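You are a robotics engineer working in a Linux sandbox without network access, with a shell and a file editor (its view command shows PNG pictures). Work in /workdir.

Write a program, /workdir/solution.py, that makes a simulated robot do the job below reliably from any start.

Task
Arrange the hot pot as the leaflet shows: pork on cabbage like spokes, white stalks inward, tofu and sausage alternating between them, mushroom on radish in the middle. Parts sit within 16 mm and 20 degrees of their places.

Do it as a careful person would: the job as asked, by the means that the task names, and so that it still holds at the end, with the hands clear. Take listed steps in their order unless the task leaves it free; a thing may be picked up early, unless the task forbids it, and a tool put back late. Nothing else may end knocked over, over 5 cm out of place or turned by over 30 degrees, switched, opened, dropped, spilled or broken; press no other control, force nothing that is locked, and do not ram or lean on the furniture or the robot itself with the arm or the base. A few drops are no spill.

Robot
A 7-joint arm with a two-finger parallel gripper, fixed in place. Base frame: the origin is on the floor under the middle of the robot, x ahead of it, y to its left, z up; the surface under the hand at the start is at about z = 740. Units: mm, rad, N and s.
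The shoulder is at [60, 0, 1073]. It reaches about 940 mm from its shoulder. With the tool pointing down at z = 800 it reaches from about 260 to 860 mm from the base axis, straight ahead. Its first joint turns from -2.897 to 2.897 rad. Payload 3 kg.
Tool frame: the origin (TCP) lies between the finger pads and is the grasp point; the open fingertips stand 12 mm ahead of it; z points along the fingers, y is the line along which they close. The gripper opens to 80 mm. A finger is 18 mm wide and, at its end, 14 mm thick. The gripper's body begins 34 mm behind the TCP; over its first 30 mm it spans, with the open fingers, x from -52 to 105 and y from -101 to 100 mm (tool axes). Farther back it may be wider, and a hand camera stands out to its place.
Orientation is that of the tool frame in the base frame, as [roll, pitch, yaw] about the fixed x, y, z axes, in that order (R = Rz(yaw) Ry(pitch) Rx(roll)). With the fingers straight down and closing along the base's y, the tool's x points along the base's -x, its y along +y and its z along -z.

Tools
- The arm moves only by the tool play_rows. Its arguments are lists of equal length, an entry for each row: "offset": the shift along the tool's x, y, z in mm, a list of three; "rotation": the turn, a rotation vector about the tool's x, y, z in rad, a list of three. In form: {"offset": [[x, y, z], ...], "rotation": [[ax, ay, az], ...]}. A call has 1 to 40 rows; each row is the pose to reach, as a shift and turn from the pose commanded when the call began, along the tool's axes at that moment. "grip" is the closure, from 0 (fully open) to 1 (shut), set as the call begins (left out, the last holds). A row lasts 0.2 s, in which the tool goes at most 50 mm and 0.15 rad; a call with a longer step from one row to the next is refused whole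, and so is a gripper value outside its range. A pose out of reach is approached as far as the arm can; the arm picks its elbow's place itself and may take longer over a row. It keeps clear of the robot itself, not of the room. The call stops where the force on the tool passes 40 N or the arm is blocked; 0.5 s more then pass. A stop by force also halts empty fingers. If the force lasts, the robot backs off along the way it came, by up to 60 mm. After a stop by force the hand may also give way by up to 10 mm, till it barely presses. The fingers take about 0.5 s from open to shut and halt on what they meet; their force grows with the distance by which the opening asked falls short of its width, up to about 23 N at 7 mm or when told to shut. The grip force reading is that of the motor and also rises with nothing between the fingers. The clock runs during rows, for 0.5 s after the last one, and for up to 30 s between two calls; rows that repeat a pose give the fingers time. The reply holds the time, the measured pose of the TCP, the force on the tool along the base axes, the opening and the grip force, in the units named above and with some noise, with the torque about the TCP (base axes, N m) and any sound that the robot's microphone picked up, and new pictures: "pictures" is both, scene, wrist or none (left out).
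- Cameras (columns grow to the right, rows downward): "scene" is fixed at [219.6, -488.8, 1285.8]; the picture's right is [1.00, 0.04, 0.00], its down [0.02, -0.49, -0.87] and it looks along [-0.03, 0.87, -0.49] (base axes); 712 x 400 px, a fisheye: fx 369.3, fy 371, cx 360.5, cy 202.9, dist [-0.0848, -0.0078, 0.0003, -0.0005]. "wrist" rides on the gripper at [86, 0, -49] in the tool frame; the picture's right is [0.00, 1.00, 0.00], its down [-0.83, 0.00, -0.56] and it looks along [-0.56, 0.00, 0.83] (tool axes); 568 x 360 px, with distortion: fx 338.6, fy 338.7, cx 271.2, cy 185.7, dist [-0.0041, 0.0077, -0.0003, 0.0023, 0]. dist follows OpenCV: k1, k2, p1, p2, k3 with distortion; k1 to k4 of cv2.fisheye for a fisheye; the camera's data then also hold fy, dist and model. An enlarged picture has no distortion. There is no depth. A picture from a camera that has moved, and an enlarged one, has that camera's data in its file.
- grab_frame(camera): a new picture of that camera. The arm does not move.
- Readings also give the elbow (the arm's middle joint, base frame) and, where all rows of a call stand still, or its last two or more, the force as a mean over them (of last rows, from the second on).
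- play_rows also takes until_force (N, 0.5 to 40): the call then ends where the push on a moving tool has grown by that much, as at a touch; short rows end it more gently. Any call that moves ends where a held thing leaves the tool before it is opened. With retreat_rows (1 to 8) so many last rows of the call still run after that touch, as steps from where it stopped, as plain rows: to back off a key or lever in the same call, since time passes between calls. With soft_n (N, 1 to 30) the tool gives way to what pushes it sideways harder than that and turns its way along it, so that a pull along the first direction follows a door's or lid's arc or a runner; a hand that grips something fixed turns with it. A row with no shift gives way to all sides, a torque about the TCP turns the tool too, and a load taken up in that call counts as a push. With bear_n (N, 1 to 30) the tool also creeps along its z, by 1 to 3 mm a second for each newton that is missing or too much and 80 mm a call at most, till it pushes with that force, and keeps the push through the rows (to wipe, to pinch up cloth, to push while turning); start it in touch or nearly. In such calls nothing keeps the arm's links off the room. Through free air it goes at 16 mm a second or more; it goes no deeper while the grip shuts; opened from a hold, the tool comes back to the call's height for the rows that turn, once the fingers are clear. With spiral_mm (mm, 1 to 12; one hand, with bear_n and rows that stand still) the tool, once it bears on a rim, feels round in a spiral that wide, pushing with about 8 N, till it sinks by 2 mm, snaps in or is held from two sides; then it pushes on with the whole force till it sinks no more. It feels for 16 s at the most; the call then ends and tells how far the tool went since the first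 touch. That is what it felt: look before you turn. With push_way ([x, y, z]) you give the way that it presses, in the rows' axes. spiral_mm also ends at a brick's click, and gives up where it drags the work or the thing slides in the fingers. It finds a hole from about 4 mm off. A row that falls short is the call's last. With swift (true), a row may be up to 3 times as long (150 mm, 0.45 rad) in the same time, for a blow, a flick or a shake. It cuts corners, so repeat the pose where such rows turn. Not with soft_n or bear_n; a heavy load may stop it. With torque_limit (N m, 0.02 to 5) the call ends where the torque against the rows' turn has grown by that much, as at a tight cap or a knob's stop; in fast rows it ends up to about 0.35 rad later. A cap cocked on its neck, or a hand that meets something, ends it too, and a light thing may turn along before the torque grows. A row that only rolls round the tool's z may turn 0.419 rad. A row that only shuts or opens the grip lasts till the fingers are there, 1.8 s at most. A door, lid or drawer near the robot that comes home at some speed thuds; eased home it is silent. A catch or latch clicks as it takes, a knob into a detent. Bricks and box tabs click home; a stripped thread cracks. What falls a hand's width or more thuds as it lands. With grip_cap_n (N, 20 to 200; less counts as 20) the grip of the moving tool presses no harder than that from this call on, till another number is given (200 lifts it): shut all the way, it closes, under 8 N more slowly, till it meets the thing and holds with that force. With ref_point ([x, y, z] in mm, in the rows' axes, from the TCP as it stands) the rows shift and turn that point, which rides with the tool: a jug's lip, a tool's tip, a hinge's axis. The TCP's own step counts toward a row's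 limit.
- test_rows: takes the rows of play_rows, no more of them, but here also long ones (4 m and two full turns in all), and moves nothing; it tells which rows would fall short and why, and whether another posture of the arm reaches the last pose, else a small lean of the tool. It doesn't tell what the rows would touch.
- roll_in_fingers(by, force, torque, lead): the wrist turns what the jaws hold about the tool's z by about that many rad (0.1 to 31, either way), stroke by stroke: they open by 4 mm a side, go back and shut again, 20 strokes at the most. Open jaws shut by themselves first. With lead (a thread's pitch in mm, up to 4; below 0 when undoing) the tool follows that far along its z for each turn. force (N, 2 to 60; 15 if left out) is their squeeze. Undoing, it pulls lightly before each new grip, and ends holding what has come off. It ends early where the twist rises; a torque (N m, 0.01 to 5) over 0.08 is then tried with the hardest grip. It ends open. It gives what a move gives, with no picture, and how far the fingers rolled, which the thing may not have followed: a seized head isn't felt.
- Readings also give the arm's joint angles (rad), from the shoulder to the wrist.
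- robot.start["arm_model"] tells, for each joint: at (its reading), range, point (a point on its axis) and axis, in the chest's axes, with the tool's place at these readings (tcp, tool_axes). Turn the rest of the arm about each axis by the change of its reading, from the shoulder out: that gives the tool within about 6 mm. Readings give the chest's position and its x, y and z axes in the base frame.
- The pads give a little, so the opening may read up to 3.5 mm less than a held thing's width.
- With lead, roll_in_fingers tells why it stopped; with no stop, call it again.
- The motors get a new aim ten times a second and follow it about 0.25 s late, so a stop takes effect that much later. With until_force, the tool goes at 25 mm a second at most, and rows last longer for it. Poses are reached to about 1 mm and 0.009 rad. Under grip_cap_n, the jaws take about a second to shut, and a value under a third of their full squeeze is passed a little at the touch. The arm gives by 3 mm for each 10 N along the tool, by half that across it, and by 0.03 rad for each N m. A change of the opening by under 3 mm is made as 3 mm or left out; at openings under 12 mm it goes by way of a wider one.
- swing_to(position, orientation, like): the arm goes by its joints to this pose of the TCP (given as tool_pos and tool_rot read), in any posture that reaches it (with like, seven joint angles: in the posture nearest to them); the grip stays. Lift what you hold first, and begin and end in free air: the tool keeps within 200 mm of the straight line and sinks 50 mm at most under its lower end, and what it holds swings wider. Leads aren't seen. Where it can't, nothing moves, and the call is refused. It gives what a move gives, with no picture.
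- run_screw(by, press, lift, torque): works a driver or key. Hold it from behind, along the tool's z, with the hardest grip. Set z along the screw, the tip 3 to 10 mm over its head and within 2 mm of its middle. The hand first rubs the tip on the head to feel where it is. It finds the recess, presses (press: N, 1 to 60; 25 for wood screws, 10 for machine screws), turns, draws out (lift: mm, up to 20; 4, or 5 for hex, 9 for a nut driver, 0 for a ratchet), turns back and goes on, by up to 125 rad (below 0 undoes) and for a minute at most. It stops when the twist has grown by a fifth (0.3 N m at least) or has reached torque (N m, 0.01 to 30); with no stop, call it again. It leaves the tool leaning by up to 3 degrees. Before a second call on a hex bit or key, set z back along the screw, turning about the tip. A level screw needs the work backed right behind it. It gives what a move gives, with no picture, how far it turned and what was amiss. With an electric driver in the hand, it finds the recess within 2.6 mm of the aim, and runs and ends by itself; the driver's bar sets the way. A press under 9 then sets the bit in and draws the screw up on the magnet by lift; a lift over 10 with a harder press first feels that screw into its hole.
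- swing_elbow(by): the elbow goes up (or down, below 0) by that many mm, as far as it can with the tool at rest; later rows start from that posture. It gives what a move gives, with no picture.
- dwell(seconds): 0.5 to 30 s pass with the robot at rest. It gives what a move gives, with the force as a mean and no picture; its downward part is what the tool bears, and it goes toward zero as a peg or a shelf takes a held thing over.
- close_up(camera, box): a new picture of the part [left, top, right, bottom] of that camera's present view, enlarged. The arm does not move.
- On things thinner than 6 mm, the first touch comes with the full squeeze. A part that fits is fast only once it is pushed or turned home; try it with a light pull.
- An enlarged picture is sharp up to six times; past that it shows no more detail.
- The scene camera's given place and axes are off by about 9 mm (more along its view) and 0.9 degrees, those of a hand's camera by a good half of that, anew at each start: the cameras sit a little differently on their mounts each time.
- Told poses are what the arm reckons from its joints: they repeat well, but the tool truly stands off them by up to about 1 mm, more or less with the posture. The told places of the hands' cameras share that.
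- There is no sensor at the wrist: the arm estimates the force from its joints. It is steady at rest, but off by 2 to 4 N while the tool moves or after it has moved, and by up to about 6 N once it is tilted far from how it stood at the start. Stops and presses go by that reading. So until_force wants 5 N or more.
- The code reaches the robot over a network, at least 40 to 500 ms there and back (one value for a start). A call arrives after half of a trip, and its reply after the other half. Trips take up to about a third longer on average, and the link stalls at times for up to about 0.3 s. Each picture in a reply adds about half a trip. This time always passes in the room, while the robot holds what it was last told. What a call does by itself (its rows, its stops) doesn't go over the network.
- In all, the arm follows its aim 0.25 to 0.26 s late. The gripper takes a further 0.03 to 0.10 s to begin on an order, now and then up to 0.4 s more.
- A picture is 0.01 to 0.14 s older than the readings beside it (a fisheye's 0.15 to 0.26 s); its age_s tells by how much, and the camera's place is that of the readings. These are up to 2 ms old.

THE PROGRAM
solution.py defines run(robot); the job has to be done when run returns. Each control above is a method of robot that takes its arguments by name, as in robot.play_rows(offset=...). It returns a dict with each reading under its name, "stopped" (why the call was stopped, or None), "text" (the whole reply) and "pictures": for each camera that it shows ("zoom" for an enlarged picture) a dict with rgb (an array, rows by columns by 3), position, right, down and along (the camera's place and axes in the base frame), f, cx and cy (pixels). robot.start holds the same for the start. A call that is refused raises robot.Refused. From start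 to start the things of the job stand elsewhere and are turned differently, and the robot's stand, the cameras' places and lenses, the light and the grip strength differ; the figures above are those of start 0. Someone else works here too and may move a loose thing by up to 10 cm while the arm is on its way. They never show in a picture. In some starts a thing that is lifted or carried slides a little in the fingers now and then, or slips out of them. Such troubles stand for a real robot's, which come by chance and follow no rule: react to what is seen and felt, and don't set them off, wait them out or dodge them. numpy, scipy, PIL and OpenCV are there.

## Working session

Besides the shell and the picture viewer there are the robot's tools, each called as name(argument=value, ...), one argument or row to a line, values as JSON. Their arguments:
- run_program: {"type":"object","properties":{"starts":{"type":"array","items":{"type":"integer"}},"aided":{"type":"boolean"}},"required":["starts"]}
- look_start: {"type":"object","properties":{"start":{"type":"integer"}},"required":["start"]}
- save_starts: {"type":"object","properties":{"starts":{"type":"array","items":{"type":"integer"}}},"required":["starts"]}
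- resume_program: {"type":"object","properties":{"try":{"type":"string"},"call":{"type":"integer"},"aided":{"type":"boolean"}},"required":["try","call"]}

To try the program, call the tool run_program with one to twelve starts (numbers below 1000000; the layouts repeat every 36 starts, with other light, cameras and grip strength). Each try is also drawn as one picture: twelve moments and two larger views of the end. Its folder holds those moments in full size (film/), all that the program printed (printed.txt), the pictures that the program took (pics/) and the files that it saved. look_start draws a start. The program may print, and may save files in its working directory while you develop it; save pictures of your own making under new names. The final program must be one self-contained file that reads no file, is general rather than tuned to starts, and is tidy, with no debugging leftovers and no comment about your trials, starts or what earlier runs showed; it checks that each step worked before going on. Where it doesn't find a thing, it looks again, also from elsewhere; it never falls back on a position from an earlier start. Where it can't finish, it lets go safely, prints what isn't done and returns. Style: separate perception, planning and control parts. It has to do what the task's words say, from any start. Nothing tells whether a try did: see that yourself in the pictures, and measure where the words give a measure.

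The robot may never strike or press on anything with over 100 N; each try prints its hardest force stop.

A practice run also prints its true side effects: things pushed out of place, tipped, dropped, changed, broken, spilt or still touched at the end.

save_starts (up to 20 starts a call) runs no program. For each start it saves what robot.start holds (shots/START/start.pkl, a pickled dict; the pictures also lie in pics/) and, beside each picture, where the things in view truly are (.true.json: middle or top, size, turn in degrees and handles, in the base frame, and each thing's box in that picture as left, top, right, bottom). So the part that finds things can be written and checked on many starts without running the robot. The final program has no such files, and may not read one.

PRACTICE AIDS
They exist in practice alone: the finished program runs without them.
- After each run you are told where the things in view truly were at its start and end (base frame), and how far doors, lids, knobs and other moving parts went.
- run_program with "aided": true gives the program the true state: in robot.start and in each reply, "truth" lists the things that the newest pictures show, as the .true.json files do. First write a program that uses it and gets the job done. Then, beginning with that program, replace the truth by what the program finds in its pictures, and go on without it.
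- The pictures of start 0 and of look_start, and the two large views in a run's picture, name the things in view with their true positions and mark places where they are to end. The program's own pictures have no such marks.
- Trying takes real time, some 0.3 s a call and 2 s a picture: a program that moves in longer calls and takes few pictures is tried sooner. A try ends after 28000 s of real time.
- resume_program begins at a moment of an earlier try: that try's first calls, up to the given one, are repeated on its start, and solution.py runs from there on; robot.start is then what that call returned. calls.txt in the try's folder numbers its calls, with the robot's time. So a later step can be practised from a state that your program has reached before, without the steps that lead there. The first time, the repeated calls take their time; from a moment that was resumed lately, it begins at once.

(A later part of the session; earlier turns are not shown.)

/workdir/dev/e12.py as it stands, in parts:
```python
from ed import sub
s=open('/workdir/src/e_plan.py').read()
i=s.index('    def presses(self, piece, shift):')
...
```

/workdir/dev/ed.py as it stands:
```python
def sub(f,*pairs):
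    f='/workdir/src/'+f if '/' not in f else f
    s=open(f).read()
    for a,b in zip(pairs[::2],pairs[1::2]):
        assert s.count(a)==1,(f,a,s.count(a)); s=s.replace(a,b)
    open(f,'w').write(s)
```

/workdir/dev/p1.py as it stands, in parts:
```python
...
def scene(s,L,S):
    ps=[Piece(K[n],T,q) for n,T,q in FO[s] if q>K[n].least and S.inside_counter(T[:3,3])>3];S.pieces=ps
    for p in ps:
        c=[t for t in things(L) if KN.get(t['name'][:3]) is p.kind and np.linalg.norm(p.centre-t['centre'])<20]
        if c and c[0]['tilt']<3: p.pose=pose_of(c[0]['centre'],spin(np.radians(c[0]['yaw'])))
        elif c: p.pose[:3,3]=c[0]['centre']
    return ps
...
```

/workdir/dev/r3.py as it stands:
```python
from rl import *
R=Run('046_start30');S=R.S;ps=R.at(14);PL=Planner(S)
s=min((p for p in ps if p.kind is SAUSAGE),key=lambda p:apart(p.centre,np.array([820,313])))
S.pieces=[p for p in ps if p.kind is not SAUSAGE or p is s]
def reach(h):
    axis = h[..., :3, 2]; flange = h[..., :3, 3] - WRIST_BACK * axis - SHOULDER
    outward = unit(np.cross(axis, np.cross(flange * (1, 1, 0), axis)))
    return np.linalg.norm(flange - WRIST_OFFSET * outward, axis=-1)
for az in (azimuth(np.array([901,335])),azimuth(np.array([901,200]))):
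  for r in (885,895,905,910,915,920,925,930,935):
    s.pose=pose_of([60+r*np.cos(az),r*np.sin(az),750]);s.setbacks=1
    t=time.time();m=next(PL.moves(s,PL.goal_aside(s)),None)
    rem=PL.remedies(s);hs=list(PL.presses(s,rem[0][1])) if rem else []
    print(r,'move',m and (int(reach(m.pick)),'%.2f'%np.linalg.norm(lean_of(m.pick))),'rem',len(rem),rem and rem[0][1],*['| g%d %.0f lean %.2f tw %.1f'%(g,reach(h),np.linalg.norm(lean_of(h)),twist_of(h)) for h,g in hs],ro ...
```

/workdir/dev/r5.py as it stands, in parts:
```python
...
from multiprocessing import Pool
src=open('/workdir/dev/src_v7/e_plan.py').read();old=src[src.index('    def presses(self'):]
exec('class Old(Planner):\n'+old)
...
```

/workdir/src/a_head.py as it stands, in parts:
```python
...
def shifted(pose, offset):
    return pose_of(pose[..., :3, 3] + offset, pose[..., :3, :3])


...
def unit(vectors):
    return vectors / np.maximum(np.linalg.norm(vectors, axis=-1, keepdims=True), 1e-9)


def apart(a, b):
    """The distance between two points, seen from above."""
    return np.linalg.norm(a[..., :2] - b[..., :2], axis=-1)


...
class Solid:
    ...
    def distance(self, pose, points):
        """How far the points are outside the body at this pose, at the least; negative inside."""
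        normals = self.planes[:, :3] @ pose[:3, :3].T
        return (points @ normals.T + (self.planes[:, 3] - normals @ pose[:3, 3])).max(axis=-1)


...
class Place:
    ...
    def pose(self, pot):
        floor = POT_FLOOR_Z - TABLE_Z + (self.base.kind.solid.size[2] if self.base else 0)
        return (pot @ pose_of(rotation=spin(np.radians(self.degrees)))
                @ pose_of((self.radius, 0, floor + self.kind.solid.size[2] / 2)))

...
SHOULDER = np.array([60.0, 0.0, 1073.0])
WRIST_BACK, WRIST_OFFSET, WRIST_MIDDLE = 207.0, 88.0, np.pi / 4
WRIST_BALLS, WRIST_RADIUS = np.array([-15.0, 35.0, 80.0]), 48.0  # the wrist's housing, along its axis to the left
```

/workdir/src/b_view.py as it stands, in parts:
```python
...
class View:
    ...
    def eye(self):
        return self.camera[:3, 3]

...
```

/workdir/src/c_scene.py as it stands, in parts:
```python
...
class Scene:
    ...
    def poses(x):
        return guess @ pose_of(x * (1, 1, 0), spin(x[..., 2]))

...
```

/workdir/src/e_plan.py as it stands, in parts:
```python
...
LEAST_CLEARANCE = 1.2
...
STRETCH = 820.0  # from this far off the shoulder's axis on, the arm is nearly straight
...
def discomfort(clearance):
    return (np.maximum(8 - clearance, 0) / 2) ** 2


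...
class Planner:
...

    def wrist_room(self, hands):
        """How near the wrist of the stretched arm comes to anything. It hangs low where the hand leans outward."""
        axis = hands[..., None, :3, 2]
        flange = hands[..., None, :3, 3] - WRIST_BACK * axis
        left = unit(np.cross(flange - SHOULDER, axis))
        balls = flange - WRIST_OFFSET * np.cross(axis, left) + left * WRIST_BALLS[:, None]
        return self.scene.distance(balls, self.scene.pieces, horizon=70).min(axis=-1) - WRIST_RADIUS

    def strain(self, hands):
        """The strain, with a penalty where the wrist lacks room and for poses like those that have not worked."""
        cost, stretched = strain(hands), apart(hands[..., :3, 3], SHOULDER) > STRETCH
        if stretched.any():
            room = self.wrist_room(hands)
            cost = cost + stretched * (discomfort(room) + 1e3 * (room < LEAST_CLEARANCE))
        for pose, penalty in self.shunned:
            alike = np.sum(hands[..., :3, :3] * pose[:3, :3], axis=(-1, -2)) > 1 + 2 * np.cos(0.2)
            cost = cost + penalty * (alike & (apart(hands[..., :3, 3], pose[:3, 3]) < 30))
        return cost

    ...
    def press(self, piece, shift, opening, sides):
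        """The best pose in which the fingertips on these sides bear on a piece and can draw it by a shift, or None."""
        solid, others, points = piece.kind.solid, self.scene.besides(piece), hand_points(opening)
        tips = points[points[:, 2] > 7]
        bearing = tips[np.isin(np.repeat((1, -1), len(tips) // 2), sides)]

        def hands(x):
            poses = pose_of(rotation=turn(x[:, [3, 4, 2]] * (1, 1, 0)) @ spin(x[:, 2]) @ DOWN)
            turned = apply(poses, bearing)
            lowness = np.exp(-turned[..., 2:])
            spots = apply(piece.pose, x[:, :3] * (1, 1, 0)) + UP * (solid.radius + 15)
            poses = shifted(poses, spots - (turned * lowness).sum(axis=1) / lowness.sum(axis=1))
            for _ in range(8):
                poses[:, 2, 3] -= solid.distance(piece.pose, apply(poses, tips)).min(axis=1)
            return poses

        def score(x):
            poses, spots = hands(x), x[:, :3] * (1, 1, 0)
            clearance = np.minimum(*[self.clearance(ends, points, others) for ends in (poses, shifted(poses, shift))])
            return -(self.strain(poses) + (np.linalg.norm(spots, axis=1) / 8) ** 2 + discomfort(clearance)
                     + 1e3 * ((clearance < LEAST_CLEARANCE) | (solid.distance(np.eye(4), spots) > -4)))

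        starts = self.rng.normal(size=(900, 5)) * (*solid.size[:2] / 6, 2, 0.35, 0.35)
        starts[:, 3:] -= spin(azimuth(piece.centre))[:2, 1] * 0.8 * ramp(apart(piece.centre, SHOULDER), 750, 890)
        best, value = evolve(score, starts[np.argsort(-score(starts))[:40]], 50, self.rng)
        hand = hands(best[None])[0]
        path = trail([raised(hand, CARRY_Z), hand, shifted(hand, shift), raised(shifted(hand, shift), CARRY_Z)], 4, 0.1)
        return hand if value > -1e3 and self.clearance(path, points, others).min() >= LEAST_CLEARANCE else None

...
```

```bash
cd /workdir/dev
python3 - <<'E'
from ed import sub
sub('e_plan.py','''            poses, spots = hands(x), x[:, :3] * (1, 1, 0)
            clearance = np.minimum(*[self.clearance(ends, points, others) for ends in (poses, shifted(poses, shift))])
            return -(self.strain(poses) + (np.linalg.norm(spots, axis=1) / 8) ** 2 + discomfort(clearance)
                     + 1e3 * ((clearance < LEAST_CLEARANCE) | (solid.distance(np.eye(4), spots) > -4)))
''','''            poses, spots = hands(x), x[:, :3] * (1, 1, 0)
            overhang = np.maximum(solid.distance(np.eye(4), spots) + 4, solid.distance(np.eye(4), spots + thrust))
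            cost = strain(poses) + (np.linalg.norm(spots, axis=1) / 8) ** 2 + 1e3 * (overhang > 0)
            sane = cost < 1e3
            if sane.any():
                gaps = self.clearance(np.array([poses[sane], shifted(poses[sane], shift)]), points, others).min(axis=0)
                gaps = np.minimum(gaps, self.wrist_room(poses[sane]) if opening else np.inf)
                cost[sane] += discomfort(gaps) + 200 * (gaps < LEAST_CLEARANCE)
            return -cost
''','''        bearing = tips[np.isin(np.repeat((1, -1), len(tips) // 2), sides)]
''','''        bearing = tips[np.isin(np.repeat((1, -1), len(tips) // 2), sides)]
        # The push meets the floor this far ahead of the fingertip; beyond the piece's edge it would tip the piece.
        thrust = unit(shift) @ piece.pose[:3, :3] * (1, 1, 0) * 0.65 * solid.size[2] * (piece.tilt < 1)
''','value > -1e3 and','value > -200 and')
sub('e_plan.py','''                gaps = np.minimum(gaps, self.wrist_room(poses[sane]) if opening else np.inf)
                cost[sane] += discomfort(gaps) + 200 * (gaps < LEAST_CLEARANCE)
''','''                cost[sane] += discomfort(gaps) + 200 * (gaps < LEAST_CLEARANCE) + self.wrist_cost(poses[sane])
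''')
s=open('/workdir/src/e_plan.py').read()
i=s.index('    def wrist_room');j=s.index('        for pose, penalty in self.shunned')
s=s[:i]+'''    def wrist_cost(self, hands):
        """What it costs if the wrist lacks room. It hangs low where the arm is stretched and the hand leans outward."""
        stretched = apart(hands[..., :3, 3], SHOULDER) > STRETCH
        if not stretched.any():
            return 0
        axis = hands[..., None, :3, 2]
        flange = hands[..., None, :3, 3] - WRIST_BACK * axis
        left = unit(np.cross(flange - SHOULDER, axis))
        balls = flange - WRIST_OFFSET * np.cross(axis, left) + left * WRIST_BALLS[:, None]
        room = self.scene.distance(balls, self.scene.pieces, horizon=70).min(axis=-1) - WRIST_RADIUS
        return stretched * (discomfort(room) + 1e3 * (room < LEAST_CLEARANCE))

    def strain(self, hands):
        """The strain, with a penalty for poses like those that have failed or that the arm has refused."""
        cost = strain(hands) + self.wrist_cost(hands)
'''+s[j:]
open('/workdir/src/e_plan.py','w').write(s)
E
cd ..; sed -i 's/for r in (885,895,905,910,915,920,925,930,935)/for r in (885,895,900,905,910,915,930)/' dev/r3.py; export OMP_NUM_THREADS=1 OPENBLAS_NUM_THREADS=1; (python3 dev/r3.py &  python3 dev/r5.py | cut -d'|' -f1,3 | grep -v "lean 0.0" ; wait); grep -n " 18[5-9]\." runs/049_start12/calls.txt; grep -h "test_rows no" runs/049*/log.txt | sed 's/.*(row [0-9]*: //; s/short by.*//' | sort | uniq -c
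```

```text
018_start6 40 sau t0 True | g0 lean 0.22 off 7 z 781 cl 6.6 st 0.3 1.9s
019_start10 354 por t78 True | g0 lean 0.13 off 7 z 793 cl 5.8 st 0.1 2.9s
019_start10 360 cab t0 True | None 7.6s
019_start10 462 por t91 True | None 7.1s
019_start12 145 sau t0 True | g0 lean 0.20 off 17 z 781 cl 7.1 st 0.3 2.1s
034_start51 154 por t87 True | g0 lean 0.63 off 6 z 786 cl 8.9 st 3.0 1.1s
035_start123 129 por t24 True | g0 lean 0.35 off 6 z 783 cl 10.0 st 0.8 0.9s
036_start145 56 cab t0 True | g0 lean 0.29 off 10 z 771 cl 8.0 st 0.6 0.9s
036_start145 60 cab t0 True | g0 lean 0.16 off 5 z 769 cl 10.0 st 0.2 1.2s
037_start159 139 por t25 True | g0 lean 0.50 off 5 z 784 cl 10.0 st 1.7 0.5s
037_start159 143 por t21 True | g0 lean 0.31 off 6 z 781 cl 10.0 st 0.6 0.5s
037_start159 147 por t22 True | g0 lean 0.15 off 5 z 782 cl 10.0 st 0.2 0.7s
885 move None rem 14 [-25.  -43.3   0. ] | g0 714 lean 0.68 tw 0.2 | g80 714 lean 0.62 tw -0.8 | g80 708 lean 0.73 tw 2.2 9
895 move None rem 20 [-25.  -43.3   0. ] | g80 713 lean 0.77 tw 2.2 8
900 move None rem 19 [-25.  -43.3   0. ] | g80 714 lean 0.75 tw 2.0 7
905 move None rem 16 [-25.  -43.3   0. ] 8
910 move None rem 11 [-25.  -43.3   0. ] 7
915 move None rem 9 [-25.  -43.3   0. ] 6
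930 move None rem 9 [-25.  -43.3   0. ] 6
885 move (710, '0.79') rem 13 [-50.   0.   0.] | g0 707 lean 0.74 tw 2.1 | g80 698 lean 0.88 tw 2.2 | g80 699 lean 0.77 tw 2.1 9
895 move (716, '0.79') rem 14 [-50.   0.   0.] | g0 714 lean 0.81 tw 2.2 | g80 706 lean 0.92 tw 2.2 | g80 709 lean 0.74 tw 2.1 6
900 move None rem 16 [-50.   0.   0.] | g80 712 lean 0.88 tw 2.3 | g80 709 lean 0.86 tw 2.1 4
905 move None rem 17 [-50.   0.   0.] | g80 710 lean 0.84 tw 2.1 4
910 move None rem 17 [-50.   0.   0.] 4
915 move None rem 18 [-50.   0.   0.] 4
930 move None rem 18 [-50.   0.   0.] 3
97:97 186.4 s play_rows
98:98 187.4 s play_rows
      8 joint 1 at its end (1 is at the shoulder); 
    140 joint 2, 7 at its end (1 is at the shoulder); 
```

```bash
cd /workdir && cat dev/build.sh && wc -l src/* && awk 'length>120{print FILENAME": "FNR}' src/*.py
```

```text
#!/bin/bash
cd /workdir; cat src/*.py > solution.py; [ "$1" = final ] || cat dev/wrap.py >> solution.py; python3 -c "import ast;ast.parse(open('solution.py').read())"; python3 -m pyflakes solution.py 2>/dev/null | head; wc -l solution.py
   248 src/a_head.py
   226 src/b_view.py
   335 src/c_scene.py
   275 src/d_find.py
   478 src/e_plan.py
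   134 src/f_control.py
   391 src/g_job.py
  2087 total
```

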